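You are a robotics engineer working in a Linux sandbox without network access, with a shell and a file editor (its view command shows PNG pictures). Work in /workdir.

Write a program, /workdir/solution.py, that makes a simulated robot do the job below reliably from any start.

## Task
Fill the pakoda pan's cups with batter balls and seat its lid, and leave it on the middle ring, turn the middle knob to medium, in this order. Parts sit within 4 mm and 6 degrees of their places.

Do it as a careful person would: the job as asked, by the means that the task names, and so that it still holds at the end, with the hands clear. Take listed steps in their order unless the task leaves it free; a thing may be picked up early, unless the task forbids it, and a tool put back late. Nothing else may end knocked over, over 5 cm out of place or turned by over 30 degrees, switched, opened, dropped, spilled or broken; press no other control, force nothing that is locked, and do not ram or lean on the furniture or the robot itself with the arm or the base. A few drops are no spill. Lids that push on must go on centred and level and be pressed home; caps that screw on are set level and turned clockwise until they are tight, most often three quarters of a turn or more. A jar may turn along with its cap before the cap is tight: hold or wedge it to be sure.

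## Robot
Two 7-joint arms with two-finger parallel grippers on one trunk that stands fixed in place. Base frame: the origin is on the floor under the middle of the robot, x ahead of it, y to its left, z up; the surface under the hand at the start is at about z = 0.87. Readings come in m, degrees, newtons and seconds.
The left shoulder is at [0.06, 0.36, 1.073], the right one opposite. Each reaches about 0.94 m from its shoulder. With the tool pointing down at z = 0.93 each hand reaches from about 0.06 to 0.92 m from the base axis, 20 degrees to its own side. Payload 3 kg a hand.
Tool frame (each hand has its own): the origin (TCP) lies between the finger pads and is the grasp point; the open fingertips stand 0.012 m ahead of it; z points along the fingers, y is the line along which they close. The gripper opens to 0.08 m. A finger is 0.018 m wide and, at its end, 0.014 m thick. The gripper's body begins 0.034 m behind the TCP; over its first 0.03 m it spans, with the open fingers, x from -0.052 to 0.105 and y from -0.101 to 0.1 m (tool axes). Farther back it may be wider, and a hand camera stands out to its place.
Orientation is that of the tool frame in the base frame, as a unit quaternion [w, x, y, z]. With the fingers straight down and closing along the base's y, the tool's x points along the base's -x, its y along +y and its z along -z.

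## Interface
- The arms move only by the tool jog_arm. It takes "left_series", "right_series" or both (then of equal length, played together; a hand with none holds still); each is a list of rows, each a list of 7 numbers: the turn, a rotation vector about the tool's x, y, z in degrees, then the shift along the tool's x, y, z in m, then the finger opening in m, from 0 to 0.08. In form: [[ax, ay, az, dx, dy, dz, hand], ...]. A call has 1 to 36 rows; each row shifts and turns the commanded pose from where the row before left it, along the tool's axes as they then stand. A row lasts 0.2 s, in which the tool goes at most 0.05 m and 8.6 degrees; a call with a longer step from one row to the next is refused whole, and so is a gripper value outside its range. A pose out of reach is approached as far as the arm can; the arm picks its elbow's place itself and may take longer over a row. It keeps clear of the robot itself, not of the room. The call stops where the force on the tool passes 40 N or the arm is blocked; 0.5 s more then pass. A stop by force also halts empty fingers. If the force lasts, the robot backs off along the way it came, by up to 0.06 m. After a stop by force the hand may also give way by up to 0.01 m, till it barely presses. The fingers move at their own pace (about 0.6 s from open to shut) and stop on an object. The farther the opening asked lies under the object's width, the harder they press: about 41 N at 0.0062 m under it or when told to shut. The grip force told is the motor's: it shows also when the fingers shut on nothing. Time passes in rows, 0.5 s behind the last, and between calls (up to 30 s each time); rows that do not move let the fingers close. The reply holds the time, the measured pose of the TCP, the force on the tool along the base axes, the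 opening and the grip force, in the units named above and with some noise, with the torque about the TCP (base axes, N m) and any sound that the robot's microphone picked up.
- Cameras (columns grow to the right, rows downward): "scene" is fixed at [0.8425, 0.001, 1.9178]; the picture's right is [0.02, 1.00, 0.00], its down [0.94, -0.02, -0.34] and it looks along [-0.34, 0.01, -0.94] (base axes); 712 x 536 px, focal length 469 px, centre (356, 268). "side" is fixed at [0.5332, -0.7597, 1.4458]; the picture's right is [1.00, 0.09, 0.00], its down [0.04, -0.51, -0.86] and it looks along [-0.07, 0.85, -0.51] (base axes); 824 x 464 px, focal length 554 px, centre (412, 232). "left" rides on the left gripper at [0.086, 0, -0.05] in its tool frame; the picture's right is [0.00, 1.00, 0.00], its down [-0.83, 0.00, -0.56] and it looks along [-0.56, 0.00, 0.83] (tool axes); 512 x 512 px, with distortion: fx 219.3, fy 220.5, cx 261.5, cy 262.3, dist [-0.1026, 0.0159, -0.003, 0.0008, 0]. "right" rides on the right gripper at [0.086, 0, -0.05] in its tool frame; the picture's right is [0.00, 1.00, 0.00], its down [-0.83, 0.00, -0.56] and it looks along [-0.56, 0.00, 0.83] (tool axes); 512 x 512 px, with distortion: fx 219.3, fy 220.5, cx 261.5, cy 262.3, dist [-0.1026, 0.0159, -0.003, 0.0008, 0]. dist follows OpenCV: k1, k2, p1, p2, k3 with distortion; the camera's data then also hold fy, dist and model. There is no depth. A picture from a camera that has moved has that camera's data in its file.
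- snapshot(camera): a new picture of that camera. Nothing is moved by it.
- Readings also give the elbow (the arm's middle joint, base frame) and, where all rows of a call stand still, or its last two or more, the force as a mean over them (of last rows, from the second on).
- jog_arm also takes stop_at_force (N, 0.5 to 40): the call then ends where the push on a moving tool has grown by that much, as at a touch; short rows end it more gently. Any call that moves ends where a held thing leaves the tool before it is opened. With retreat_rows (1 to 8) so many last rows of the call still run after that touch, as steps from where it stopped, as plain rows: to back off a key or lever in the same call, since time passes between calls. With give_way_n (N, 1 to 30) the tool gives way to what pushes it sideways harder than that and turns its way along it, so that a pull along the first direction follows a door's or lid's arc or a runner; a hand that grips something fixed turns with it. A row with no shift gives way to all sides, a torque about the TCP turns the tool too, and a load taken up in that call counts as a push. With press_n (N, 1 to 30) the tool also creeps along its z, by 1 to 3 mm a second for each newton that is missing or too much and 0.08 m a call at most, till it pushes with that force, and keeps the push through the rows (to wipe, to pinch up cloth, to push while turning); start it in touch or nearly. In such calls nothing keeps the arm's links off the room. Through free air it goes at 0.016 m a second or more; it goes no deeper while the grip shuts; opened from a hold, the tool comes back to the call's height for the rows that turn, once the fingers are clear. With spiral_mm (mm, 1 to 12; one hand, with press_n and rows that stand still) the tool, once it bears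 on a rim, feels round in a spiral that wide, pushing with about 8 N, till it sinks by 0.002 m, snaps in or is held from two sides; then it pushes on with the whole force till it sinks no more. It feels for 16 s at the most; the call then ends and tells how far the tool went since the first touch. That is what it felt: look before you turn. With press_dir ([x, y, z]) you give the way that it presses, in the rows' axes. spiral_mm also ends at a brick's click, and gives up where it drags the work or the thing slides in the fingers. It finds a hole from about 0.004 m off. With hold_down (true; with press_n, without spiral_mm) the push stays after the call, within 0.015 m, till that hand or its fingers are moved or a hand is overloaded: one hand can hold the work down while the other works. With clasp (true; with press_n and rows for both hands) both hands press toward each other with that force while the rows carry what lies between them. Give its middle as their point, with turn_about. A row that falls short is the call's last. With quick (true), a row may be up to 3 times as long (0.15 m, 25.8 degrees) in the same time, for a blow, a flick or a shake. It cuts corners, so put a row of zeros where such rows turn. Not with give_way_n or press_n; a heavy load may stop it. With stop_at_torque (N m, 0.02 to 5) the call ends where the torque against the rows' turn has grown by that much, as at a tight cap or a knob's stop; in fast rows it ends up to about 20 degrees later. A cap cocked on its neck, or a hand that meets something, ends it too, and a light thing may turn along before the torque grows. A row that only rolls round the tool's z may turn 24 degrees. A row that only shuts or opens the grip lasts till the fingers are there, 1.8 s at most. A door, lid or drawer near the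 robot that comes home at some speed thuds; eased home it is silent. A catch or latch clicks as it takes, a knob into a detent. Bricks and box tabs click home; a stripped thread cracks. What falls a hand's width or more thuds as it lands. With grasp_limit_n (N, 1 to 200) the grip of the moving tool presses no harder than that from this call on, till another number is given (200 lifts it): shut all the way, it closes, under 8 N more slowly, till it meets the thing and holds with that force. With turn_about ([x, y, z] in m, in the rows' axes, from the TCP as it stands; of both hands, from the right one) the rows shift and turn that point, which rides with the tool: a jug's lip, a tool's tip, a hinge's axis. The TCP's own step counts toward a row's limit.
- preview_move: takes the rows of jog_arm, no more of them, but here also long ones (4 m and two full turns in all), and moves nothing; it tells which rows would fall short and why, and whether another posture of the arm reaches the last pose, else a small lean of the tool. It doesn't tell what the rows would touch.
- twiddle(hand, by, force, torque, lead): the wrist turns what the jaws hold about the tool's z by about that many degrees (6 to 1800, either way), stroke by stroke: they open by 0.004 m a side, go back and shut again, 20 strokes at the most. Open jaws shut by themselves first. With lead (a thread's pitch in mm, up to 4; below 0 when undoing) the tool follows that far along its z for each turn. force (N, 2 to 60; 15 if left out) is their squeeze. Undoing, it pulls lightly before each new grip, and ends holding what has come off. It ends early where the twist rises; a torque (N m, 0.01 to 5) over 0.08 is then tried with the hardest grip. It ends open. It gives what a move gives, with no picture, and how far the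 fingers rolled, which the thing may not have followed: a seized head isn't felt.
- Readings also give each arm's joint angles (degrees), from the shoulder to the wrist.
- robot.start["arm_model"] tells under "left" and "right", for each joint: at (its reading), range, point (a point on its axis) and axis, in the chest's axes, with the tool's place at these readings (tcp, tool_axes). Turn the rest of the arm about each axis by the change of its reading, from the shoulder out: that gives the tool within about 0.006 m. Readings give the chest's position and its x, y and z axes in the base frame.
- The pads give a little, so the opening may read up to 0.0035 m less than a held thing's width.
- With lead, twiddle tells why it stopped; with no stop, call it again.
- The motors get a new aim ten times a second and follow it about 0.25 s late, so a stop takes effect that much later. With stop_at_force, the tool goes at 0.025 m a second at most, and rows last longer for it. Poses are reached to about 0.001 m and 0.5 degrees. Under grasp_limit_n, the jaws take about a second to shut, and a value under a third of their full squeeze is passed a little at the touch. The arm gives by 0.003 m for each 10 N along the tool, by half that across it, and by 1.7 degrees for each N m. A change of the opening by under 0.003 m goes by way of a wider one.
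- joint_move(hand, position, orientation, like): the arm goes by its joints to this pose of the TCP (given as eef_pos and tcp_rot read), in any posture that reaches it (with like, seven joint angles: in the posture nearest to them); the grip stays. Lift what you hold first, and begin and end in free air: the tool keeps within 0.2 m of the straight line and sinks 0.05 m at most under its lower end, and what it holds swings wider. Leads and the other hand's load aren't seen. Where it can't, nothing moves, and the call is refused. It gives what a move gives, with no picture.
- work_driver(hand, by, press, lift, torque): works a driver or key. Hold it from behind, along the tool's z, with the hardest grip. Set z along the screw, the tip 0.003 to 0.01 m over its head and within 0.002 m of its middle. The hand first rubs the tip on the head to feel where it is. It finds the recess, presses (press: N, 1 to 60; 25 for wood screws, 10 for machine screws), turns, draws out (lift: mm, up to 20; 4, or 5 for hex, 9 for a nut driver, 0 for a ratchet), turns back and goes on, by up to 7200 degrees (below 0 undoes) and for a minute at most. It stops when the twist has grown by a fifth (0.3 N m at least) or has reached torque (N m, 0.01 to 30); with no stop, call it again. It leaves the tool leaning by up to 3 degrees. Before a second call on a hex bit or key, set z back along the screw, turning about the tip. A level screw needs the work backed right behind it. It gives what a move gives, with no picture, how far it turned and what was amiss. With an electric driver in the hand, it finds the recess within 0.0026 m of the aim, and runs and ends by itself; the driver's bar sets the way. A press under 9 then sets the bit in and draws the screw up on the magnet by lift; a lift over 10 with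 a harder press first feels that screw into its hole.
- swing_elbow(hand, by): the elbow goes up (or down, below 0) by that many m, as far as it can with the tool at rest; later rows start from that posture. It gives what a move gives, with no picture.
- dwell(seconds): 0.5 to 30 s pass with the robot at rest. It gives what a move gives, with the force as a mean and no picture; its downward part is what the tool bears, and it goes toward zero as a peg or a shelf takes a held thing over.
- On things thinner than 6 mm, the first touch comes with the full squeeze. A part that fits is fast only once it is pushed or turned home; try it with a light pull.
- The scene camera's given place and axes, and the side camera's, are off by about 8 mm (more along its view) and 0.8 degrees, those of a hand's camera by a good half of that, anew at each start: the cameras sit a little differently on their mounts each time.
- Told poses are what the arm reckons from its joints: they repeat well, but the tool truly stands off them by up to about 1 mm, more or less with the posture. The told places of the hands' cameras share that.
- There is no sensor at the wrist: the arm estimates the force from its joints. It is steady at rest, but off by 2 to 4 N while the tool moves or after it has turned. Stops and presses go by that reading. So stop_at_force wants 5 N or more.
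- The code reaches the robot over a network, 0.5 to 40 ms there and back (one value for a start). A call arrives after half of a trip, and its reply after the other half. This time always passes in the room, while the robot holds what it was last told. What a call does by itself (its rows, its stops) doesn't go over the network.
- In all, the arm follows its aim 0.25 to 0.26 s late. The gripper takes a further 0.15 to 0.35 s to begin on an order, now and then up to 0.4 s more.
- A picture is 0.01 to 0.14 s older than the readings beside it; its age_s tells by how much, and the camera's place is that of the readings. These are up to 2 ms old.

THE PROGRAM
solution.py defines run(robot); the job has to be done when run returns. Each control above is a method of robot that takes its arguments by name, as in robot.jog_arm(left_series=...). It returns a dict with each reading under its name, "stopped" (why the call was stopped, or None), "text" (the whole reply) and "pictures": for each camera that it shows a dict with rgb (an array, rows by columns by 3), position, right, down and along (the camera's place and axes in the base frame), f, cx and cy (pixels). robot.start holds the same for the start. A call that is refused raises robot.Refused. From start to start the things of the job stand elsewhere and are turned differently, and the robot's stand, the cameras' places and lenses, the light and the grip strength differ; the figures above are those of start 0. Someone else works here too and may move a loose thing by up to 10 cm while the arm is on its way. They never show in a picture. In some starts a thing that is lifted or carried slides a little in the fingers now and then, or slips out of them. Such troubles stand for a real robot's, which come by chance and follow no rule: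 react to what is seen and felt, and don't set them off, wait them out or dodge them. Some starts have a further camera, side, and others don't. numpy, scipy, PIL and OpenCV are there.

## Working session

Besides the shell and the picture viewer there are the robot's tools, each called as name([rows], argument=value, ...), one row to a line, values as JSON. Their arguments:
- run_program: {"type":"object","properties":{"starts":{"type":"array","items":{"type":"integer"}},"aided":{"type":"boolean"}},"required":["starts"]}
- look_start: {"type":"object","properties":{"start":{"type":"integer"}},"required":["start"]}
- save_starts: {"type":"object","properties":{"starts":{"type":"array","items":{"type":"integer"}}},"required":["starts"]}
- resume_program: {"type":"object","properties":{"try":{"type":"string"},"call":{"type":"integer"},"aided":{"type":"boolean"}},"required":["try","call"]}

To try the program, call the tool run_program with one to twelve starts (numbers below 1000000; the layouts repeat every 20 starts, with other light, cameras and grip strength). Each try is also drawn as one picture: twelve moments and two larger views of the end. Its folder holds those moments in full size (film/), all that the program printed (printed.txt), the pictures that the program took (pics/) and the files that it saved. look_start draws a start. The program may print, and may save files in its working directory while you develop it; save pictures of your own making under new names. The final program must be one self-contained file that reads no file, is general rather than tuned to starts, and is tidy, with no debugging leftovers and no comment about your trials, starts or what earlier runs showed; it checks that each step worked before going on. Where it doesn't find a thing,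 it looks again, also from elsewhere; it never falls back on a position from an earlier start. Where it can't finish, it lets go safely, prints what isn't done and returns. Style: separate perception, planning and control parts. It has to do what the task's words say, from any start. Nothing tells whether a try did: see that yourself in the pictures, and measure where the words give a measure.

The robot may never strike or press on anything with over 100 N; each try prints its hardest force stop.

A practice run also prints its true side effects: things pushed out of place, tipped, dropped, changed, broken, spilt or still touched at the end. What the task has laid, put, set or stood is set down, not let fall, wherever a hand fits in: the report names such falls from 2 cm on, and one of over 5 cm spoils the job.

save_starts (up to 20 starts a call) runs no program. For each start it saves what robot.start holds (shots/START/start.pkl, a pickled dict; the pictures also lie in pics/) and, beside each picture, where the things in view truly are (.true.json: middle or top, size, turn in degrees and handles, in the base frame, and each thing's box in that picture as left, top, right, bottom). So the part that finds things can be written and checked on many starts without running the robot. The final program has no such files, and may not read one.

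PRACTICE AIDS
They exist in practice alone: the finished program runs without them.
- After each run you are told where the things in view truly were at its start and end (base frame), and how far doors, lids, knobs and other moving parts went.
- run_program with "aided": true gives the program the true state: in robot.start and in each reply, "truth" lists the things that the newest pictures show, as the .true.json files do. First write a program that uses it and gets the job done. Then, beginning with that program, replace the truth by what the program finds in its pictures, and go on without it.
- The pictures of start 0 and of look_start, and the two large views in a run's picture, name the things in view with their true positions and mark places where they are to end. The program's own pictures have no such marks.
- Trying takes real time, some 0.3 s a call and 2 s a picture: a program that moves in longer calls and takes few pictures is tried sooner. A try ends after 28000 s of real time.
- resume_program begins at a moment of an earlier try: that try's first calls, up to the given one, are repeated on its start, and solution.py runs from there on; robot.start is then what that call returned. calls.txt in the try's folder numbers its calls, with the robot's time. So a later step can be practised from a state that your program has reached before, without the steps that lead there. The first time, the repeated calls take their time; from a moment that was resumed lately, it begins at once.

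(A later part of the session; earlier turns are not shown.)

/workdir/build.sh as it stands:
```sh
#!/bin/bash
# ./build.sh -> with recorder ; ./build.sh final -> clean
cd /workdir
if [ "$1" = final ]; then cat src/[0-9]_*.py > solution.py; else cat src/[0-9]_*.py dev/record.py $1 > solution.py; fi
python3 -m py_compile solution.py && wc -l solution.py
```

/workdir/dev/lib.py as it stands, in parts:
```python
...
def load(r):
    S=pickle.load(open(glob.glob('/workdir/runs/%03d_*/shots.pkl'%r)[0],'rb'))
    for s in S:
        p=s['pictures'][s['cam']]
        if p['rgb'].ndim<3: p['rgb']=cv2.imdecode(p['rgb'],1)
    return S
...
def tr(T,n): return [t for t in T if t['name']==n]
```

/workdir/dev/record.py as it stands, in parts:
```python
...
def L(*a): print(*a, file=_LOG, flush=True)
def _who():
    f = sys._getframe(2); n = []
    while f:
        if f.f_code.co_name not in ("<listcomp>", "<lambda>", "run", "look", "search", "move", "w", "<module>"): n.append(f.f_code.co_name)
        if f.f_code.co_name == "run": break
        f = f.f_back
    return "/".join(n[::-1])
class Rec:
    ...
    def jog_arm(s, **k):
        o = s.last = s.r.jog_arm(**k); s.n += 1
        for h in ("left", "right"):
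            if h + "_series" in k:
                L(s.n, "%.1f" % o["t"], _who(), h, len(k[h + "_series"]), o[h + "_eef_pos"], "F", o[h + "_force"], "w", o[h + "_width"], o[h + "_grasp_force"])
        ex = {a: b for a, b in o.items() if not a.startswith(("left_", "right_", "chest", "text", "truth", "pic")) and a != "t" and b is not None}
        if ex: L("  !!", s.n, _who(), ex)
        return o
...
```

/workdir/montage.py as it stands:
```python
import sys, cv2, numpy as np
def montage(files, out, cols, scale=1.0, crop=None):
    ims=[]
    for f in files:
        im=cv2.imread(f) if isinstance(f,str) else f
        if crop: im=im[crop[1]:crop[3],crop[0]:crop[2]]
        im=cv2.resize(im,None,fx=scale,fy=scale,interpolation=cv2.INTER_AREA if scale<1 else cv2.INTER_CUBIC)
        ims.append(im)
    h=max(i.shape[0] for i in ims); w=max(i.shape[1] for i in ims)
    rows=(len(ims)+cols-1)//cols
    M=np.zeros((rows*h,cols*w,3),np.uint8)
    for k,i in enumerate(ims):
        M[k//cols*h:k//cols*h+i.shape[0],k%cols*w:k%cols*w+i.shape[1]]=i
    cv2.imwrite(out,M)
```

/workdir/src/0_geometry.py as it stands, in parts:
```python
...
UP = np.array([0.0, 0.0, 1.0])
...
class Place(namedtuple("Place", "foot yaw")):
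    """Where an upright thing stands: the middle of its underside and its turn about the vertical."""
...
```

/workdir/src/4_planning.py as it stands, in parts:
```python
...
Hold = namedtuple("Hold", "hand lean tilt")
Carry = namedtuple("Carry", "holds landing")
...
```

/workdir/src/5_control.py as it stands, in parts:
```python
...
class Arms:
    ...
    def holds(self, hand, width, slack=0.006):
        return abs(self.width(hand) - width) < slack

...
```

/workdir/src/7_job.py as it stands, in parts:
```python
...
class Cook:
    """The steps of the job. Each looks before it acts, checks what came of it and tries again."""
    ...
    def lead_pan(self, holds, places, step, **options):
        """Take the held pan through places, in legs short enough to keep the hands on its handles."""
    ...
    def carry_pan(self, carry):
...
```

```bash
cd /workdir; grep -v "refine EMPTY_PAN" runs/008_start1/log.txt | grep -v -e " PIC " -e "travel" | cut -c1-200 | awk 'NR<32 || NR>95'
```

```text
    calibrate [-1.3  4.3 -7.8] [-0.38  0.17  0.16] [0.4616 0.0672 0.8733] 0.4 err [ 0.6  0.2 -0.7] yaw -90.0 tilt 0 [0.88, 0.8, 0.86, 0.88, 0.84]
    refine LID [0.4589 0.3215 0.8733] 0.0 [0.79] err [-0.1 -0.5 -0.7] yaw -90.0 tilt 0
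    refine FRYING_PAN [0.7861 0.3028 0.9153] 0.0 [0.93] 
    find_frying_pan Place(foot=array([0.7861, 0.3028, 0.9153]), yaw=np.float64(-112.5))
    calibrate [6.4 3.6 5. ] [-0.09 -0.05 -0.16] [0.4619 0.0674 0.874 ] 0.4 err [ 0.9  0.4 -0. ] yaw -90.0 tilt 0 [0.86, 0.84, 0.88, 0.88, 0.85]
    refine TRAY [0.4623 0.0681 0.87  ] 0.4 [0.88] 
    refine PAN [0.4622 0.0672 0.874 ] 0.4 [0.88] err [ 1.2  0.2 -0. ] yaw -90.0 tilt 0
    empty_cups [0, 1, 2, 3, 4, 5, 6]
33 67.5 fill_cups/pick_ball right 5 [0.4282, -0.1191, 0.9518] F [-2.9, -1.4, 0.1] w 0.0481 0.2
  !! 33 fill_cups/pick_ball {"right joints allow a turn about the tool's z of": [150.0, -220.0]}
    triangulate_ball [ 0.4281 -0.1177  0.8878] err [ 2.1  1.3 -0.2] yaw -90.0 tilt 0
35 68.7 fill_cups/pick_ball right 3 [0.4278, -0.1173, 0.938] F [-1.1, -2.0, 0.3] w 0.0481 0.0
  !! 35 fill_cups/pick_ball {"right joints allow a turn about the tool's z of": [110.0, -220.0]}
36 71.8 fill_cups/pick_ball/feel right 13 [0.4282, -0.1181, 0.8968] F [0.4, 0.1, 0.9] w 0.0481 0.0
  !! 36 fill_cups/pick_ball/feel {"right joints allow a turn about the tool's z of": [100.0, -220.0]}
37 74.4 fill_cups/pick_ball/grip right 2 [0.4281, -0.1182, 0.8967] F [1.0, -0.3, 0.3] w 0.0325 8.5
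  !! 37 fill_cups/pick_ball/grip {"right joints allow a turn about the tool's z of": [100.0, -220.0]}
38 76.9 fill_cups/place_ball right 10 [0.5053, 0.0927, 0.9408] F [-1.6, -0.5, -0.4] w 0.0325 8.9
  !! 38 fill_cups/place_ball {"right joints allow a turn about the tool's z of": [100.0, -260.0]}
    refine PAN [0.462  0.0673 0.874 ] 0.4 [0.8] err [ 1.   0.3 -0. ] yaw -90.0 tilt 0
40 78.3 fill_cups/place_ball right 4 [0.4617, 0.067, 0.9407] F [1.3, 1.0, -1.5] w 0.0325 8.4
  !! 40 fill_cups/place_ball {"right joints allow a turn about the tool's z of": [100.0, -260.0]}
41 80.9 fill_cups/place_ball/feel right 10 [0.4619, 0.0675, 0.9102] F [-1.5, -2.2, 1.6] w 0.0325 8.7
  !! 41 fill_cups/place_ball/feel {"right joints allow a turn about the tool's z of": [100.0, -260.0]}
42 82.2 fill_cups/place_ball/grip right 2 [0.4619, 0.0675, 0.9102] F [-1.5, -1.6, 1.2] w 0.0414 0.0
  !! 42 fill_cups/place_ball/grip {"right joints allow a turn about the tool's z of": [100.0, -260.0]}
43 83.7 fill_cups/place_ball right 5 [0.4621, 0.0671, 0.9415] F [-0.7, -1.6, 0.5] w 0.0414 0.0
  !! 43 fill_cups/place_ball {"right joints allow a turn about the tool's z of": [100.0, -260.0]}
46 88.5 fill_cups/pick_ball right 6 [0.5527, -0.1266, 0.9516] F [0.7, 0.2, 0.9] w 0.0485 0.1
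  !! 46 fill_cups/pick_ball {"right joints allow a turn about the tool's z of": [90.0, -270.0]}
    triangulate_ball [ 0.5533 -0.1266  0.8856] err [ 1.3  0.4 -2.4] yaw 130.0 tilt 0
89 164.2 fill_cups/pick_ball/grip right 2 [0.53, -0.2702, 0.898] F [1.7, 1.5, 1.2] w 0.0333 8.0
  !! 89 fill_cups/pick_ball/grip {"right joints allow a turn about the tool's z of": [190.0, -130.0]}
90 167.5 fill_cups/place_ball right 14 [0.5037, 0.0927, 0.9424] F [1.0, 3.0, -2.9] w 0.0331 8.3
  !! 90 fill_cups/place_ball {"right joints allow a turn about the tool's z of": [100.0, -260.0]}
    refine PAN [0.462  0.0676 0.874 ] 0.5 [0.83] err [ 1.   0.6 -0. ] yaw -90.0 tilt 0
92 169.2 fill_cups/place_ball right 5 [0.4139, 0.0391, 0.9407] F [0.5, 3.6, -1.1] w 0.0331 8.7
  !! 92 fill_cups/place_ball {"right joints allow a turn about the tool's z of": [100.0, -260.0]}
93 171.7 fill_cups/place_ball/feel right 10 [0.4136, 0.039, 0.9106] F [-0.5, 0.1, 2.1] w 0.0331 8.1
  !! 93 fill_cups/place_ball/feel {"right joints allow a turn about the tool's z of": [100.0, -260.0]}
94 173.0 fill_cups/place_ball/grip right 2 [0.4136, 0.039, 0.9106] F [-0.7, 0.1, 1.9] w 0.041 0.0
  !! 94 fill_cups/place_ball/grip {"right joints allow a turn about the tool's z of": [100.0, -260.0]}
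95 174.6 fill_cups/place_ball right 5 [0.4133, 0.0393, 0.9405] F [0.1, -1.0, -0.8] w 0.041 0.0
  !! 95 fill_cups/place_ball {"right joints allow a turn about the tool's z of": [100.0, -260.0]}
98 181.0 fill_cups/pick_ball right 10 [0.4562, -0.3378, 0.9523] F [-0.7, -3.1, 1.1] w 0.0481 0.1
  !! 98 fill_cups/pick_ball {"right joints allow a turn about the tool's z of": [230.0, -150.0]}
    triangulate_ball None
    refine PAN [0.4622 0.0672 0.874 ] 0.4 [0.9] err [ 1.2  0.2 -0. ] yaw -90.0 tilt 0
    empty_cups [5, 6]
108 196.1 fill_cups/pick_ball right 10 [0.355, -0.3302, 0.9519] F [0.0, -2.0, 0.7] w 0.0481 0.0
  !! 108 fill_cups/pick_ball {"right joints allow a turn about the tool's z of": [230.0, -190.0]}
    triangulate_ball [ 0.3551 -0.3307  0.8817] err [ 3.1  0.3 -2.3] yaw -125.0 tilt 0
110 197.4 fill_cups/pick_ball right 3 [0.3552, -0.3309, 0.9332] F [0.3, -2.8, -1.2] w 0.0481 0.0
  !! 110 fill_cups/pick_ball {"right joints allow a turn about the tool's z of": [230.0, -190.0]}
111 200.5 fill_cups/pick_ball/feel right 13 [0.3553, -0.3306, 0.8923] F [-0.9, 0.1, 1.5] w 0.0481 0.0
  !! 111 fill_cups/pick_ball/feel {"right joints allow a turn about the tool's z of": [170.0, -180.0]}
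112 202.8 fill_cups/pick_ball/grip right 2 [0.3553, -0.3306, 0.8922] F [-1.8, -1.3, 0.9] w 0.0304 7.9
  !! 112 fill_cups/pick_ball/grip {"right joints allow a turn about the tool's z of": [170.0, -180.0]}
113 206.6 fill_cups/place_ball right 16 [0.4599, 0.1173, 0.9412] F [-2.5, -1.6, 2.1] w 0.0304 7.9
  !! 113 fill_cups/place_ball {"right joints allow a turn about the tool's z of": [170.0, -200.0]}
    refine PAN [0.4617 0.0671 0.874 ] 0.4 [0.82] err [ 0.7  0.1 -0. ] yaw -90.0 tilt 0
115 208.2 fill_cups/place_ball right 5 [0.463, 0.011, 0.9409] F [-2.0, -1.4, 2.0] w 0.0304 8.5
  !! 115 fill_cups/place_ball {"right joints allow a turn about the tool's z of": [170.0, -160.0]}
116 210.7 fill_cups/place_ball/feel right 10 [0.4619, 0.0107, 0.91] F [2.0, 1.3, -0.8] w 0.0304 8.1
  !! 116 fill_cups/place_ball/feel {"right joints allow a turn about the tool's z of": [200.0, -160.0]}
117 212.1 fill_cups/place_ball/grip right 2 [0.4619, 0.0107, 0.91] F [2.2, 1.0, -0.6] w 0.0414 0.0
  !! 117 fill_cups/place_ball/grip {"right joints allow a turn about the tool's z of": [200.0, -160.0]}
118 213.6 fill_cups/place_ball right 5 [0.4626, 0.0112, 0.9414] F [0.9, 1.0, -2.4] w 0.0414 0.0
  !! 118 fill_cups/place_ball {"right joints allow a turn about the tool's z of": [170.0, -160.0]}
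121 219.2 fill_cups/pick_ball right 5 [0.3952, -0.4161, 0.9522] F [1.3, 4.6, -1.6] w 0.0485 0.0
  !! 121 fill_cups/pick_ball {"right joints allow a turn about the tool's z of": [190.0, -220.0]}
    triangulate_ball [ 0.3954 -0.4173  0.8824] err [ 0.4  1.7 -1.6] yaw 26.0 tilt 0
123 220.4 fill_cups/pick_ball right 3 [0.3955, -0.418, 0.934] F [1.6, 2.6, -0.9] w 0.0485 0.0
  !! 123 fill_cups/pick_ball {"right joints allow a turn about the tool's z of": [190.0, -220.0]}
124 223.6 fill_cups/pick_ball/feel right 13 [0.395, -0.4169, 0.893] F [0.6, 1.2, 1.4] w 0.0485 0.1
  !! 124 fill_cups/pick_ball/feel {"right joints allow a turn about the tool's z of": [150.0, -220.0]}
125 226.1 fill_cups/pick_ball/grip right 2 [0.3952, -0.4169, 0.893] F [0.5, 0.4, 1.0] w 0.0317 8.2
  !! 125 fill_cups/pick_ball/grip {"right joints allow a turn about the tool's z of": [150.0, -220.0]}
126 229.8 fill_cups/place_ball right 16 [0.5038, 0.0428, 0.9412] F [0.7, 2.1, -0.4] w 0.0317 8.4
  !! 126 fill_cups/place_ball {"right joints allow a turn about the tool's z of": [50.0, -310.0]}
    refine PAN [0.4619 0.0672 0.874 ] 0.4 [0.83] err [ 0.9  0.2 -0. ] yaw -90.0 tilt 0
128 231.1 fill_cups/place_ball right 3 [0.5105, 0.0399, 0.9411] F [0.6, 2.4, 0.2] w 0.0317 8.2
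  !! 128 fill_cups/place_ball {"right joints allow a turn about the tool's z of": [50.0, -310.0]}
129 233.6 fill_cups/place_ball/feel right 10 [0.511, 0.04, 0.9097] F [0.7, 1.1, -0.7] w 0.0317 7.7
  !! 129 fill_cups/place_ball/feel {"right joints allow a turn about the tool's z of": [50.0, -310.0]}
130 234.9 fill_cups/place_ball/grip right 2 [0.5103, 0.0397, 0.9096] F [0.6, 1.3, -0.9] w 0.0409 0.1
  !! 130 fill_cups/place_ball/grip {"right joints allow a turn about the tool's z of": [50.0, -310.0]}
131 236.5 fill_cups/place_ball right 5 [0.5111, 0.0386, 0.9409] F [0.1, -1.5, -1.0] w 0.0409 0.0
  !! 131 fill_cups/place_ball {"right joints allow a turn about the tool's z of": [50.0, -310.0]}
    refine PAN [0.4622 0.0673 0.874 ] 0.4 [0.91] err [ 1.2  0.3 -0. ] yaw -90.0 tilt 0
    empty_cups []
    refine LID [0.4599 0.3223 0.8719] 0.0 [0.87] err [ 0.9  0.3 -2.1] yaw -90.0 tilt 0
    refine LID [0.4599 0.3223 0.8719] 0.0 [0.87] err [ 0.9  0.3 -2.1] yaw -90.0 tilt 0
    refine LID [0.458  0.3222 0.8887] 0.0 [0.52] err [-1.   0.2 14.7] yaw -90.0 tilt 0
    refine LID [0.4568 0.3253 0.8951] 0.0 [0.44] err [-2.2  3.3 21.1] yaw -90.0 tilt 0
    refine LID [0.4601 0.3224 0.8722] 0.0 [0.87, 0.78] err [ 1.1  0.4 -1.8] yaw -90.0 tilt 0
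139 251.6 seat_lid/pick_lid left 3 [0.4607, 0.3219, 0.9564] F [-0.6, 1.2, 0.2] w 0.06 0.1
  !! 139 seat_lid/pick_lid {"left joints allow a turn about the tool's z of": [250.0, -90.0]}
140 254.2 seat_lid/pick_lid/feel left 10 [0.4604, 0.3223, 0.9253] F [-0.3, 0.5, -1.6] w 0.06 0.1
  !! 140 seat_lid/pick_lid/feel {"left joints allow a turn about the tool's z of": [250.0, -90.0]}
141 255.7 seat_lid/pick_lid/grip left 2 [0.4604, 0.3223, 0.9253] F [-0.2, 1.0, 0.2] w 0.031 29.2
  !! 141 seat_lid/pick_lid/grip {"left joints allow a turn about the tool's z of": [250.0, -90.0]}
142 258.6 seat_lid/put_lid left 12 [0.4615, 0.1276, 0.971] F [-0.1, 0.5, -2.2] w 0.031 29.0
  !! 142 seat_lid/put_lid {"left joints allow a turn about the tool's z of": [270.0, -60.0]}
    refine PAN [0.4616 0.0675 0.874 ] 0.3 [0.75] err [ 0.6  0.5 -0. ] yaw -90.0 tilt 0
    refine LID_BAND [0.4607 0.1274 0.9179] 0.0 [0.64] err [-0.3  0.4 -1.1] yaw -90.0 tilt 0
144 260.4 seat_lid/put_lid left 5 [0.4629, 0.068, 0.9716] F [-0.2, 0.4, -1.1] w 0.031 29.2
  !! 144 seat_lid/put_lid {"left joints allow a turn about the tool's z of": [270.0, -50.0]}
145 262.8 seat_lid/put_lid/feel left 10 [0.4632, 0.0677, 0.9465] F [-0.3, -0.8, -3.7] w 0.031 29.4
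  !! 145 seat_lid/put_lid/feel {'stopped': "stopped in row 9 (left hand): the force on the tool changed by as much as was asked; the commanded pose now lies on the row's line, as far along as the tool
146 264.1 seat_lid/put_lid/grip left 2 [0.4634, 0.0676, 0.9463] F [0.4, -1.2, -1.4] w 0.0599 0.0
  !! 146 seat_lid/put_lid/grip {"left joints allow a turn about the tool's z of": [270.0, -50.0]}
    refine LID [0.4644 0.0684 0.8796] 0.0 [0.59] err [  2.4   1.4 -15.4] yaw -90.0 tilt 0
    refine LID [0.4648 0.0691 0.8885] 0.0 [0.78] err [ 2.8  2.1 -6.5] yaw -90.0 tilt 0
    refine LID [0.4642 0.0679 0.893 ] 0.0 [0.81] err [ 2.2  0.9 -2. ] yaw -90.0 tilt 0
    refine LID [0.4633 0.0678 0.905 ] 0.0 [0.7] err [ 1.3  0.8 10. ] yaw -90.0 tilt 0
    refine LID [0.4631 0.0676 0.8932] 0.0 [0.68, 0.82] err [ 1.1  0.6 -1.8] yaw -90.0 tilt 0
    refine PAN [0.4617 0.0672 0.874 ] 0.3 [0.8, 0.75] err [ 0.7  0.2 -0. ] yaw -90.0 tilt 0
    refine FRYING_PAN [0.7873 0.2979 0.916 ] 0.0 [0.85] 
    find_frying_pan Place(foot=array([0.7873, 0.2979, 0.916 ]), yaw=np.float64(-113.0))
    refine BURNER [0.8924 0.054  0.916 ] 0.0 [0.81] err [-1.6 -0.  -0. ] yaw -90.0 tilt None
    refine BURNER [0.8922 0.0535 0.916 ] 0.0 [0.78, 0.74] err [-1.8 -0.5 -0. ] yaw -90.0 tilt None
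    plan_carry Carry(holds=(Hold(hand='left', lean=-10, tilt=13), Hold(hand='right', lean=20, tilt=0)), landing=Place(foot=array([0.8472, 0.0335, 0.916 ]), yaw=-10))
    refine COVERED_PAN [0.4626 0.0674 0.874 ] 0.5 [0.92] err [ 1.6  0.4 -0. ] yaw -90.0 tilt 0
164 303.5 move_pan/take_handles/feel left 36 [0.4565, 0.1858, 0.9331] F [2.2, -0.5, 0.3] w 0.0638 0.1
164 303.5 move_pan/take_handles/feel right 36 [0.4624, -0.05, 0.902] F [-1.8, 1.7, 1.4] w 0.0638 0.1
  !! 164 move_pan/take_handles/feel {"left joints allow a turn about the tool's z of": [170.0, -210.0], "right joints allow a turn about the tool's z of": [210.0, -120.0]}
165 306.3 move_pan/take_handles/feel left 11 [0.4597, 0.1741, 0.9001] F [-1.6, -0.3, -1.4] w 0.0638 0.0
165 306.3 move_pan/take_handles/feel right 11 [0.4623, -0.0502, 0.8951] F [1.8, -1.6, -0.9] w 0.0638 0.1
  !! 165 move_pan/take_handles/feel {"left joints allow a turn about the tool's z of": [170.0, -150.0], "right joints allow a turn about the tool's z of": [210.0, -120.0]}
166 308.1 move_pan/take_handles/grip left 2 [0.4595, 0.1742, 0.9] F [-1.2, -0.8, 0.8] w 0.0536 28.7
166 308.1 move_pan/take_handles/grip right 2 [0.4625, -0.051, 0.8952] F [0.3, -0.4, -1.1] w 0.0521 28.9
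  !! 166 move_pan/take_handles/grip {"left joints allow a turn about the tool's z of": [170.0, -150.0], "right joints allow a turn about the tool's z of": [210.0, -120.0]}
167 309.8 move_pan/carry_pan/lead_pan left 6 [0.4599, 0.1739, 0.9136] F [-2.9, 2.1, -7.9] w 0.0536 28.9
167 309.8 move_pan/carry_pan/lead_pan right 6 [0.4626, -0.0512, 0.9088] F [-0.4, -2.6, -6.7] w 0.0519 28.9
  !! 167 move_pan/carry_pan/lead_pan {"left joints allow a turn about the tool's z of": [170.0, -220.0], "right joints allow a turn about the tool's z of": [210.0, -120.0]}
168 317.2 move_pan/carry_pan/lead_pan left 34 [0.8632, 0.1402, 0.9511] F [-1.3, 2.6, -6.0] w 0.0536 29.2
168 317.2 move_pan/carry_pan/lead_pan right 34 [0.8264, -0.0823, 0.9446] F [0.0, -3.8, -6.2] w 0.0519 28.7
  !! 168 move_pan/carry_pan/lead_pan {"left joints allow a turn about the tool's z of": [140.0, -200.0], "right joints allow a turn about the tool's z of": [200.0, -140.0]}
169 319.5 move_pan/carry_pan/lead_pan left 9 [0.8644, 0.14, 0.9425] F [-2.2, 3.1, -2.3] w 0.0536 29.0
169 319.5 move_pan/carry_pan/lead_pan right 9 [0.8269, -0.0823, 0.9371] F [0.4, -4.5, -0.7] w 0.0519 28.5
  !! 169 move_pan/carry_pan/lead_pan {"left joints allow a turn about the tool's z of": [140.0, -200.0], "right joints allow a turn about the tool's z of": [200.0, -140.0]}
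170 320.8 move_pan/carry_pan/leave_handles/grip left 2 [0.863, 0.1377, 0.9411] F [-0.3, 0.7, -2.4] w 0.0635 0.0
  !! 170 move_pan/carry_pan/leave_handles/grip {"left joints allow a turn about the tool's z of": [140.0, -200.0]}
171 322.6 move_pan/carry_pan/leave_handles left 6 [0.8572, 0.1405, 0.9746] F [-0.8, 1.4, -2.0] w 0.0635 0.1
  !! 171 move_pan/carry_pan/leave_handles {"left joints allow a turn about the tool's z of": [140.0, -200.0]}
    plan_slide (Hold(hand='right', lean=20, tilt=0), Place(foot=array([0.8922, 0.0535, 0.916 ]), yaw=-25))
173 332.0 move_pan/centre_pan/lead_pan right 21 [0.8413, -0.0521, 0.9358] F [-2.1, -2.0, 3.2] w 0.0521 28.2
  !! 173 move_pan/centre_pan/lead_pan {"right joints allow a turn about the tool's z of": [180.0, -160.0]}
174 333.8 move_pan/centre_pan/leave_handles/grip right 2 [0.8412, -0.0521, 0.9357] F [0.8, -1.6, -2.2] w 0.064 0.0
  !! 174 move_pan/centre_pan/leave_handles/grip {"right joints allow a turn about the tool's z of": [180.0, -160.0]}
175 335.5 move_pan/centre_pan/leave_handles right 6 [0.8434, -0.052, 0.9706] F [1.3, -1.1, -1.5] w 0.064 0.1
  !! 175 move_pan/centre_pan/leave_handles {"right joints allow a turn about the tool's z of": [180.0, -160.0]}
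    refine COVERED_PAN [0.8914 0.0539 0.916 ] -24.8 [0.57, 0.64] err [ 0.4 -1.1 -0. ] yaw -115.0 tilt 0
    refine KNOB_ROW [ 0.6395 -0.1568  0.891 ] 0.2 [0.76] err [ 1.5 -0.8 -0. ] yaw 0.0 tilt None
    refine KNOB [ 0.6382 -0.1558  0.891 ] 0.2 [0.8] err [ 0.2  0.2 -0. ] yaw 0.0 tilt None
    read_pointer 0.24696616276288808 err [ 0.2  0.2 -0. ] yaw 0.0 tilt None
184 349.3 set_knob right 13 [0.6381, -0.156, 0.9414] F [4.3, 4.9, -0.8] w 0.0481 0.2
  !! 184 set_knob {"right joints allow a turn about the tool's z of": [70.0, -300.0]}
185 351.8 set_knob/feel right 10 [0.6377, -0.1556, 0.9119] F [-1.3, 0.6, 1.5] w 0.0481 0.1
  !! 185 set_knob/feel {"right joints allow a turn about the tool's z of": [70.0, -300.0]}
186 353.5 set_knob/grip right 2 [0.6375, -0.1557, 0.912] F [-2.4, -1.1, 0.7] w 0.0329 13.4
  !! 186 set_knob/grip {"right joints allow a turn about the tool's z of": [70.0, -300.0]}
187 358.5 set_knob right 22 [0.6378, -0.1564, 0.912] F [-1.9, -6.0, -2.0] w 0.0329 13.4
  !! 187 set_knob {"right joints allow a turn about the tool's z of": [200.0, -170.0]}
188 359.8 set_knob/grip right 2 [0.6378, -0.1564, 0.912] F [-2.3, -5.3, -1.2] w 0.0479 0.0
  !! 188 set_knob/grip {"right joints allow a turn about the tool's z of": [200.0, -170.0]}
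    refine KNOB [ 0.6388 -0.156   0.891 ] 0.2 [0.84] err [ 0.8  0.  -0. ] yaw 129.6 tilt None
    read_pointer 129.88033749848864 err [ 0.8  0.  -0. ] yaw 129.6 tilt None
```

View /workdir/runs/008_start1/film.png

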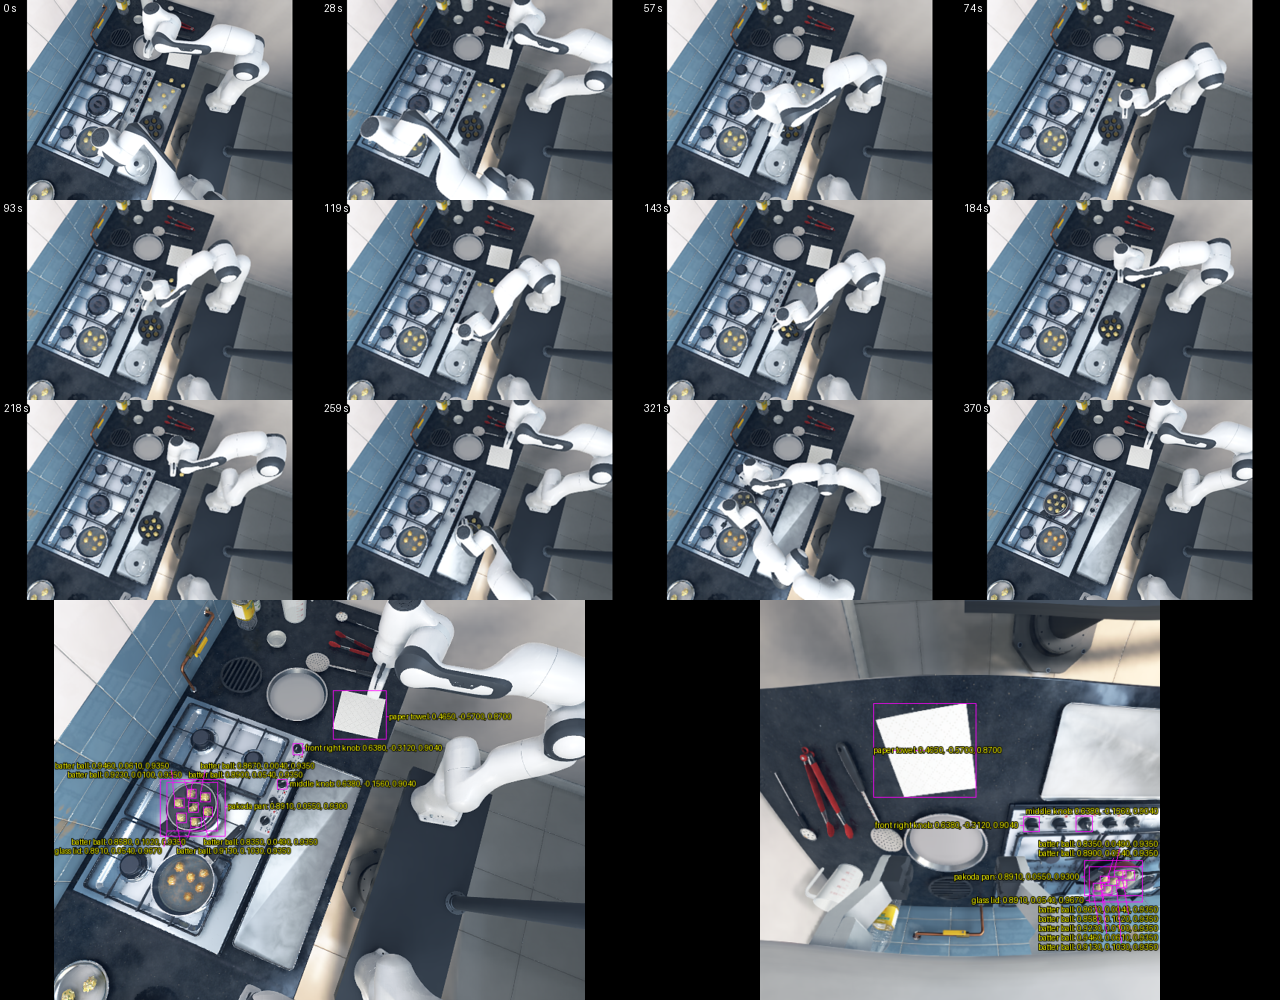

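```bash
cd /workdir && python3 - <<'EOF'
s=open('dev/record.py').read()
s=s.replace('''("left_", "right_", "chest"''','''("left_", "right_", "left j", "right j", "chest"''')
s=s.replace('''        ex = {a''','''        if "pan" in _who().split("/")[0] and "travel" not in _who(): L("      ", [(t["name"][-4:], t.get("centre") or t.get("top"), t["yaw"], t.get("tilt")) for t in o.get("truth", []) if t["name"] in ("middle ring", "pakoda pan", "glass lid")])
        ex = {a''')
open('dev/record.py','w').write(s)
EOF
cd dev; python3 - <<'EOF'
from lib import *
for r in (6,7,8):
    S=load(r)
    print(r,[(i,s['tag'][-8:],[t['top'] for t in tr(s['truth'],'middle ring')]) for i,s in enumerate(S)][-9:])
print([(i,s['tag']) for i,s in enumerate(S)][-13:])
montage([S[i]['pictures'][S[i]['cam']]['rgb'][...,::-1] for i in (46,47,48,49,51,52)],'/workdir/v/a.png',3,1.3)
EOF
grep -A3 "145 seat" ../runs/008_start1/log.txt | head -2; ls -la --time-style=full-iso ../runs/008_start1/pics | awk '{print $7,$9}' | grep png | sed -n '1,6p;50,60p'
```

```text
6 [(20, 'held', [[0.894, 0.104, 0.916]]), (21, 'held', [[0.894, 0.104, 0.916]]), (22, '', [[0.894, 0.104, 0.916]]), (23, 'held', [[0.894, 0.104, 0.916]]), (24, 'held', [[0.894, 0.104, 0.916]]), (25, '', [[0.894, 0.104, 0.916]]), (26, '', []), (27, 'end', [[0.894, 0.104, 0.916]]), (28, 'end', [[0.894, 0.104, 0.916]])]
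7 [(26, 'lid', [[0.894, 0.054, 0.916]]), (27, 'lidon', [[0.894, 0.054, 0.916]]), (28, '', [[0.894, 0.054, 0.916]]), (29, 'held', [[0.894, 0.054, 0.916]]), (30, 'held', [[0.894, 0.054, 0.916]]), (31, 'watch', [[0.894, 0.054, 0.916]]), (32, 'watch', [[0.894, 0.054, 0.916]]), (33, 'end', [[0.894, 0.054, 0.916]]), (34, 'end', [[0.894, 0.054, 0.916]])]
8 [(47, 'ind_ring', [[0.894, 0.054, 0.916]]), (48, 'ind_ring', [[0.894, 0.054, 0.916]]), (49, 'ind_ring', [[0.894, 0.054, 0.916]]), (50, 'find_pan', [[0.894, 0.054, 0.916]]), (51, 'n_on_hob', [[0.899, 0.055, 0.916]]), (52, 'n_on_hob', [[0.899, 0.055, 0.916]]), (53, 'ind_knob', [[0.899, 0.055, 0.916]]), (54, 'ead_knob', [[0.899, 0.055, 0.916]]), (55, 'ead_knob', [[0.899, 0.055, 0.916]])]
[(43, 'seat_lid/put_lid'), (44, 'seat_lid/sight_lid'), (45, 'seat_lid/sight_lid'), (46, 'move_pan/find_frying_pan'), (47, 'move_pan/find_ring'), (48, 'move_pan/find_ring'), (49, 'move_pan/find_ring'), (50, 'move_pan/find_pan'), (51, 'move_pan/centre_pan/find_pan_on_hob'), (52, 'move_pan/centre_pan/find_pan_on_hob'), (53, 'set_knob/find_knob'), (54, 'set_knob/read_knob'), (55, 'set_knob/read_knob')]
  !! 145 seat_lid/put_lid/feel {'stopped': "stopped in row 9 (left hand): the force on the tool changed by as much as was asked; the commanded pose now lies on the row's line, as far along as the tool got", "left joints allow a turn about the tool's z of": [270.0, -50.0], 'stopped in row 9 (left hand)': "the force on the tool changed by as much as was asked; the commanded pose now lies on the row's line, as far along as the tool got"}
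146 264.1 seat_lid/put_lid/grip left 2 [0.4634, 0.0676, 0.9463] F [0.4, -1.2, -1.4] w 0.0599 0.0
00:00:00.000000000 000_left.png
00:00:00.000000000 000_right.png
00:00:00.000000000 000_scene.png
00:00:00.000000000 000_side.png
00:00:00.000000000 003_left.png
00:00:00.000000000 006_left.png
00:00:00.000000000 180_left.png
00:00:00.000000000 183_left.png
00:00:00.000000000 186_right.png
00:00:00.000000000 188_right.png
00:00:00.000000000 190_right.png
00:00:00.000000000 193_right.png
00:00:00.000000000 212_right.png
00:00:00.000000000 214_right.png
00:00:00.000000000 216_right.png
00:00:00.000000000 218_right.png
00:00:00.000000000 226_right.png
```

View /workdir/v/a.png

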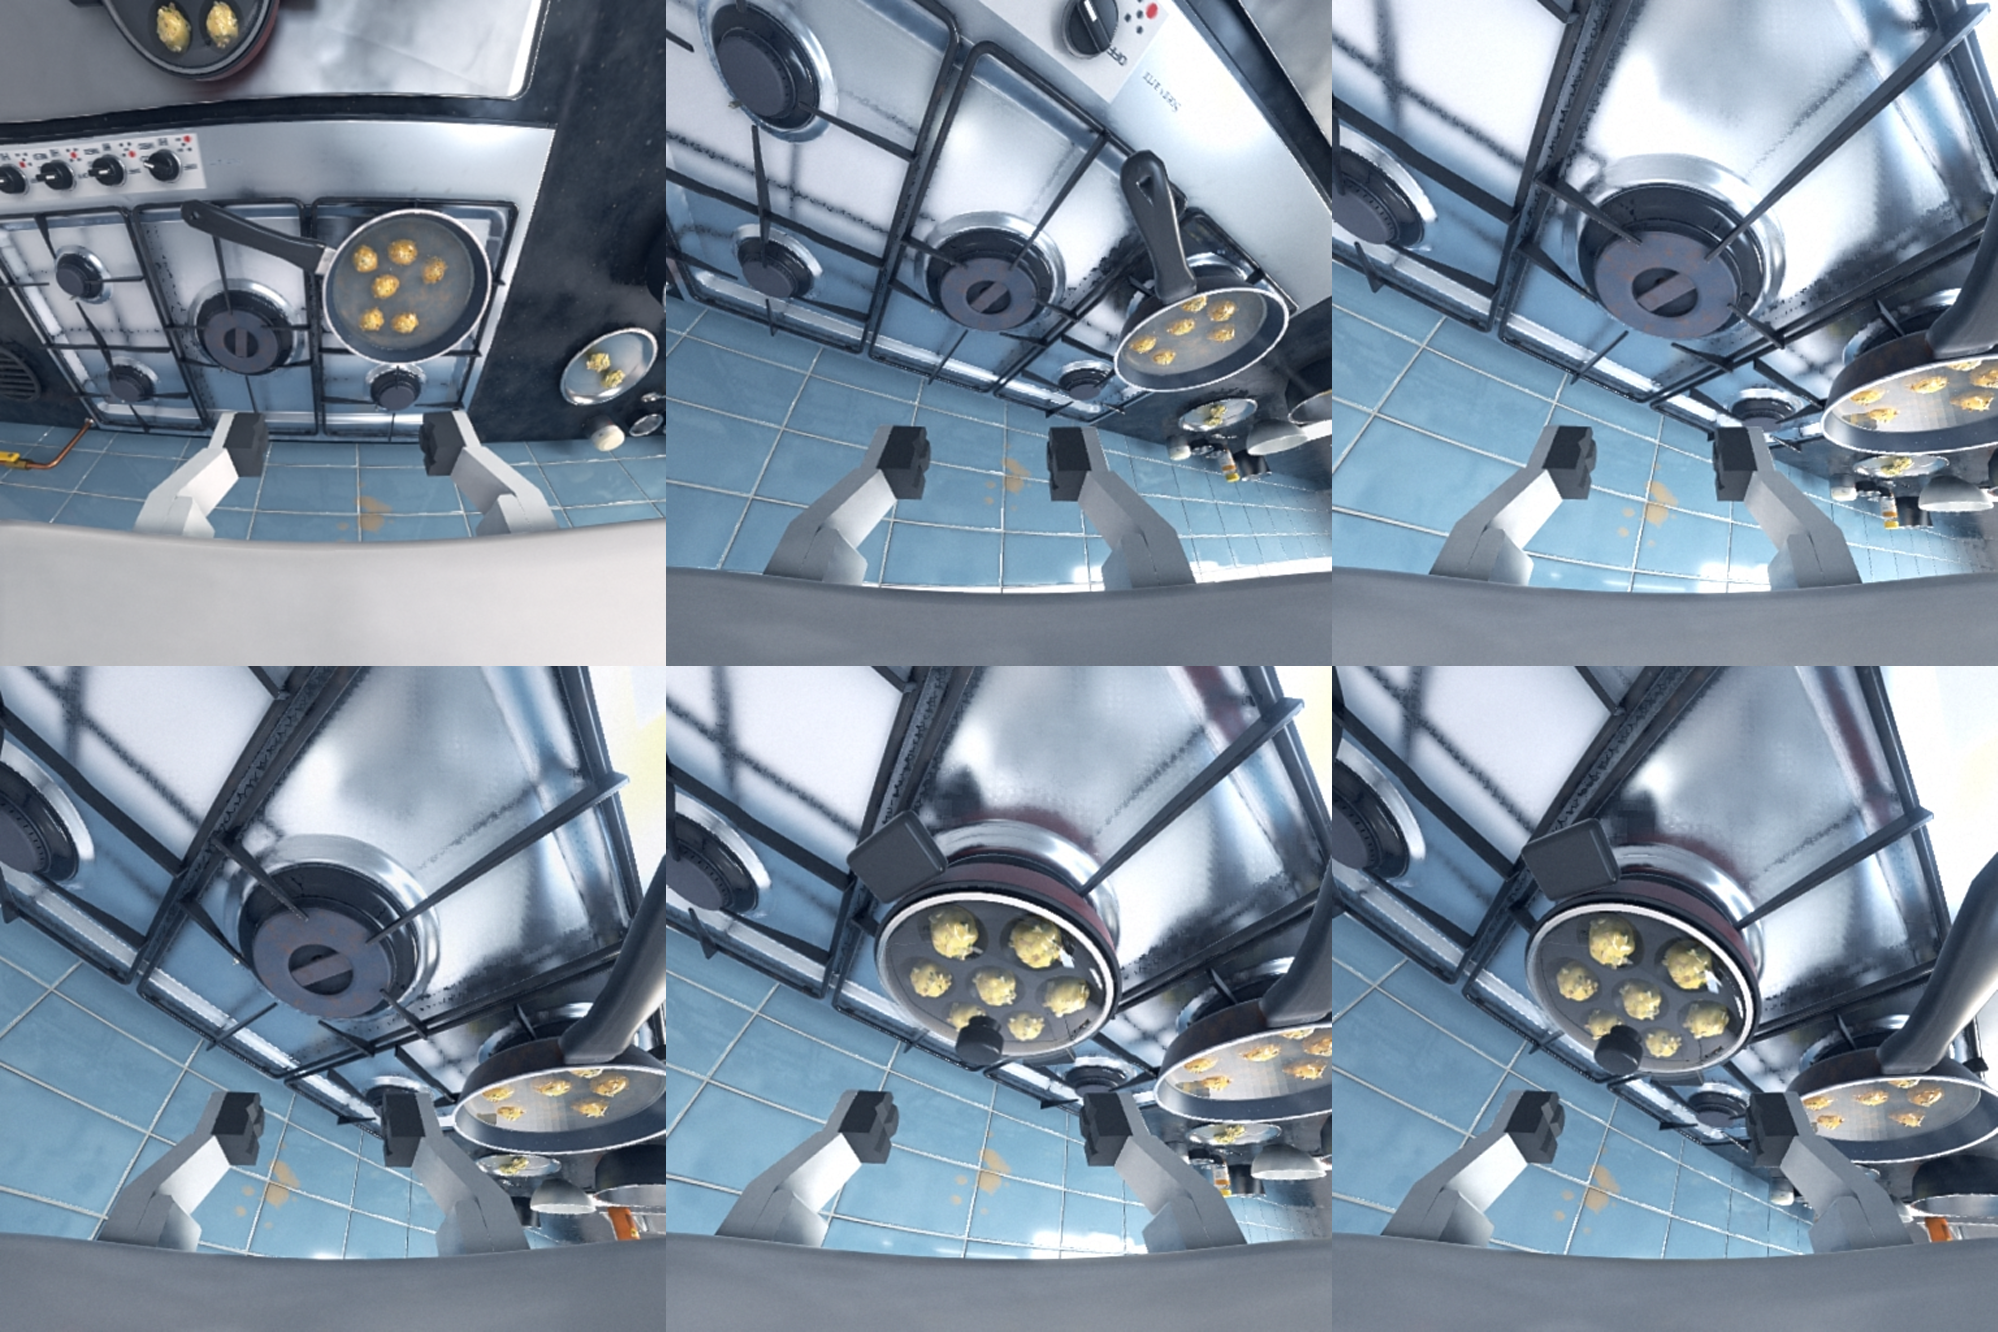

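```bash
cd /workdir && grep -n "!!" runs/008_start1/log.txt | grep -i "reach" | cut -c1-260; sed -n '163,170p' runs/008_start1/calls.txt | cut -c1-150; cat > dev/x1.py <<'EOF'
def _run(robot):
    c=Cook(robot); a,s=c.arms,c.scene
    a.openings={'left':0.0,'right':0.0}
    s.pan=Place(np.array([0.4626,0.0674,0.874]),0.5); s.ring=np.array([.894,.054,.916]); s.frying_pan=Place(np.array([0.7873, 0.2979, 0.916]),-113)
    carry=Carry((Hold('left',-10,13),Hold('right',20,0)),Place(np.array([0.8472, 0.0335, 0.916]),-10))
    c.carry_pan(carry)
    p0=s.pan; hold=carry.holds[1]
    def x_pan(f,up=0):
        c.lead_pan([hold],[Place(p0.foot+f*(s.ring-p0.foot)+up*UP,-10-15*f)],step=0.002)
    for f in np.arange(.1,1.01,.1): x_pan(f)
    for f in np.arange(.9,-.01,-.3): x_pan(f)
    for f in np.arange(0,1.01,.1): x_pan(f,.004)
EOF
sed -i 's/if "pan" in _who().split("\/")\[0\] and/if "_pan" in _who() and/' dev/record.py; ./build.sh dev/x1.py
```

```text
360:  !! 158 move_pan/find_ring/travel {'right hand out of reach, approached as far as the arm can': 'row 4 (row 4: the arm is stretched; short by 0.002 m and 5.0 degrees)', "right joints allow a turn about the tool's z of": [140.0, -190.0]}
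369:  !! 162 move_pan/take_handles/travel {'left hand out of reach, approached as far as the arm can': 'row 13 (row 13: the arm would meet the other arm; short by 0.019 m and 5.0 degrees)', "left joints allow a turn about the tool's z of": [200.0, 0.0]}
407:  !! 178 move_pan/centre_pan/find_pan_on_hob/travel {'right hand out of reach, approached as far as the arm can': 'row 4 (row 4: the arm is stretched; short by 0.003 m and 6.0 degrees)', "right joints allow a turn about the tool's z of": [140.0, -190.0]}
163 295.8 s jog_arm
164 303.5 s jog_arm
165 306.3 s jog_arm
166 308.1 s jog_arm
167 309.8 s jog_arm
168 317.2 s jog_arm
169 319.5 s jog_arm
170 320.8 s jog_arm
1183 solution.py
```

resume_program(try="008_start1", call=166, aided=true)

```text
start 1: the program ran to its end; ended at 363 s after 31 calls; force stops 0; side effects: wj pan is still touched; picture: runs/009_start1/film.png
truly, at the start (base frame, m): middle ring top [0.894, 0.054, 0.916], turned -90.0 degrees; pakoda pan middle [0.461, 0.067, 0.888], turned -90.0 degrees; batter ball middle [0.426, -0.119, 0.888], turned -90.0 degrees; batter ball middle [0.352, -0.331, 0.884], turned -125.0 degrees; batter ball middle [0.53, -0.272, 0.888], turned 5.0 degrees; batter ball middle [0.411, -0.257, 0.888], turned -88.0 degrees; batter ball middle [0.456, -0.34, 0.884], turned 28.0 degrees; batter ball middle [0.552, -0.127, 0.888], turned 130.0 degrees; batter ball middle [0.464, -0.198, 0.888], turned -74.0 degrees; glass lid middle [0.459, 0.322, 0.904], turned -90.0 degrees; middle knob middle [0.638, -0.156, 0.904], turned to 0.0 degrees (shut 0.0, open 160.0); pakoda middle [0.748, 0.248, 0.933], turned 43.0 degrees; pakoda middle [0.738, 0.294, 0.933], turned 82.0 degrees; frying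 pan middle [0.754, 0.224, 0.948], turned -114.0 degrees; pakoda middle [0.784, 0.276, 0.932], turned 129.0 degrees; front right knob middle [0.638, -0.312, 0.904], turned to 0.0 degrees (shut 0.0, open 160.0)
truly, at the end (base frame, m): middle ring top [0.925, 0.061, 0.915], turned -90.0 degrees; pakoda pan middle [0.89, 0.057, 0.931], turned -114.0 degrees; batter ball middle [0.889, 0.057, 0.935], turned -104.0 degrees; batter ball middle [0.867, 0.006, 0.937], turned -131.0 degrees; batter ball middle [0.834, 0.05, 0.936], turned -79.0 degrees; batter ball middle [0.857, 0.104, 0.935], turned 150.0 degrees; batter ball middle [0.924, 0.013, 0.936], turned -50.0 degrees; batter ball middle [0.946, 0.065, 0.934], turned 134.0 degrees; batter ball middle [0.913, 0.106, 0.934], turned -28.0 degrees; glass lid middle [0.891, 0.056, 0.967], turned -113.0 degrees; middle knob middle [0.638, -0.156, 0.904], turned to 0.0 degrees (shut 0.0, open 160.0); wok burner cap middle [0.902, 0.054, 0.905], turned -90.0 degrees; wok burner crown middle [0.894, 0.054, 0.894], turned -90.0 degrees; middle pan support middle [0.938, 0.06, 0.903], turned -90.0 degrees; small burner cap middle [0.783, -0.208, 0.906], turned -90.0 degrees; right pan support middle [0.907, -0.208, 0.903], turned -90.0 degrees
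truly, parts that move: middle knob turns from 0 (shut) to 160 (open) degrees: 0 at the start, 0 to 0 on the way, 0 at the end; front right knob turns from 0 (shut) to 160 (open) degrees: 0 at the start, 0 to 0 on the way, 0 at the end; front left knob turns from 0 (shut) to 160 (open) degrees: 160 at the start, 160 to 160 on the way, 160 at the end; back left knob turns from 0 (shut) to 160 (open) degrees: 0 at the start, 0 to 0 on the way, 0 at the end; back right knob turns from 0 (shut) to 160 (open) degrees: 0 at the start, 0 to 0 on the way, 0 at the end; top pan drawer slides from 0 (shut) to 475 (open) mm: 0 at the start, 0 to 0 on the way, 0 at the end
calls 31 pictures 0 t 363.1
```

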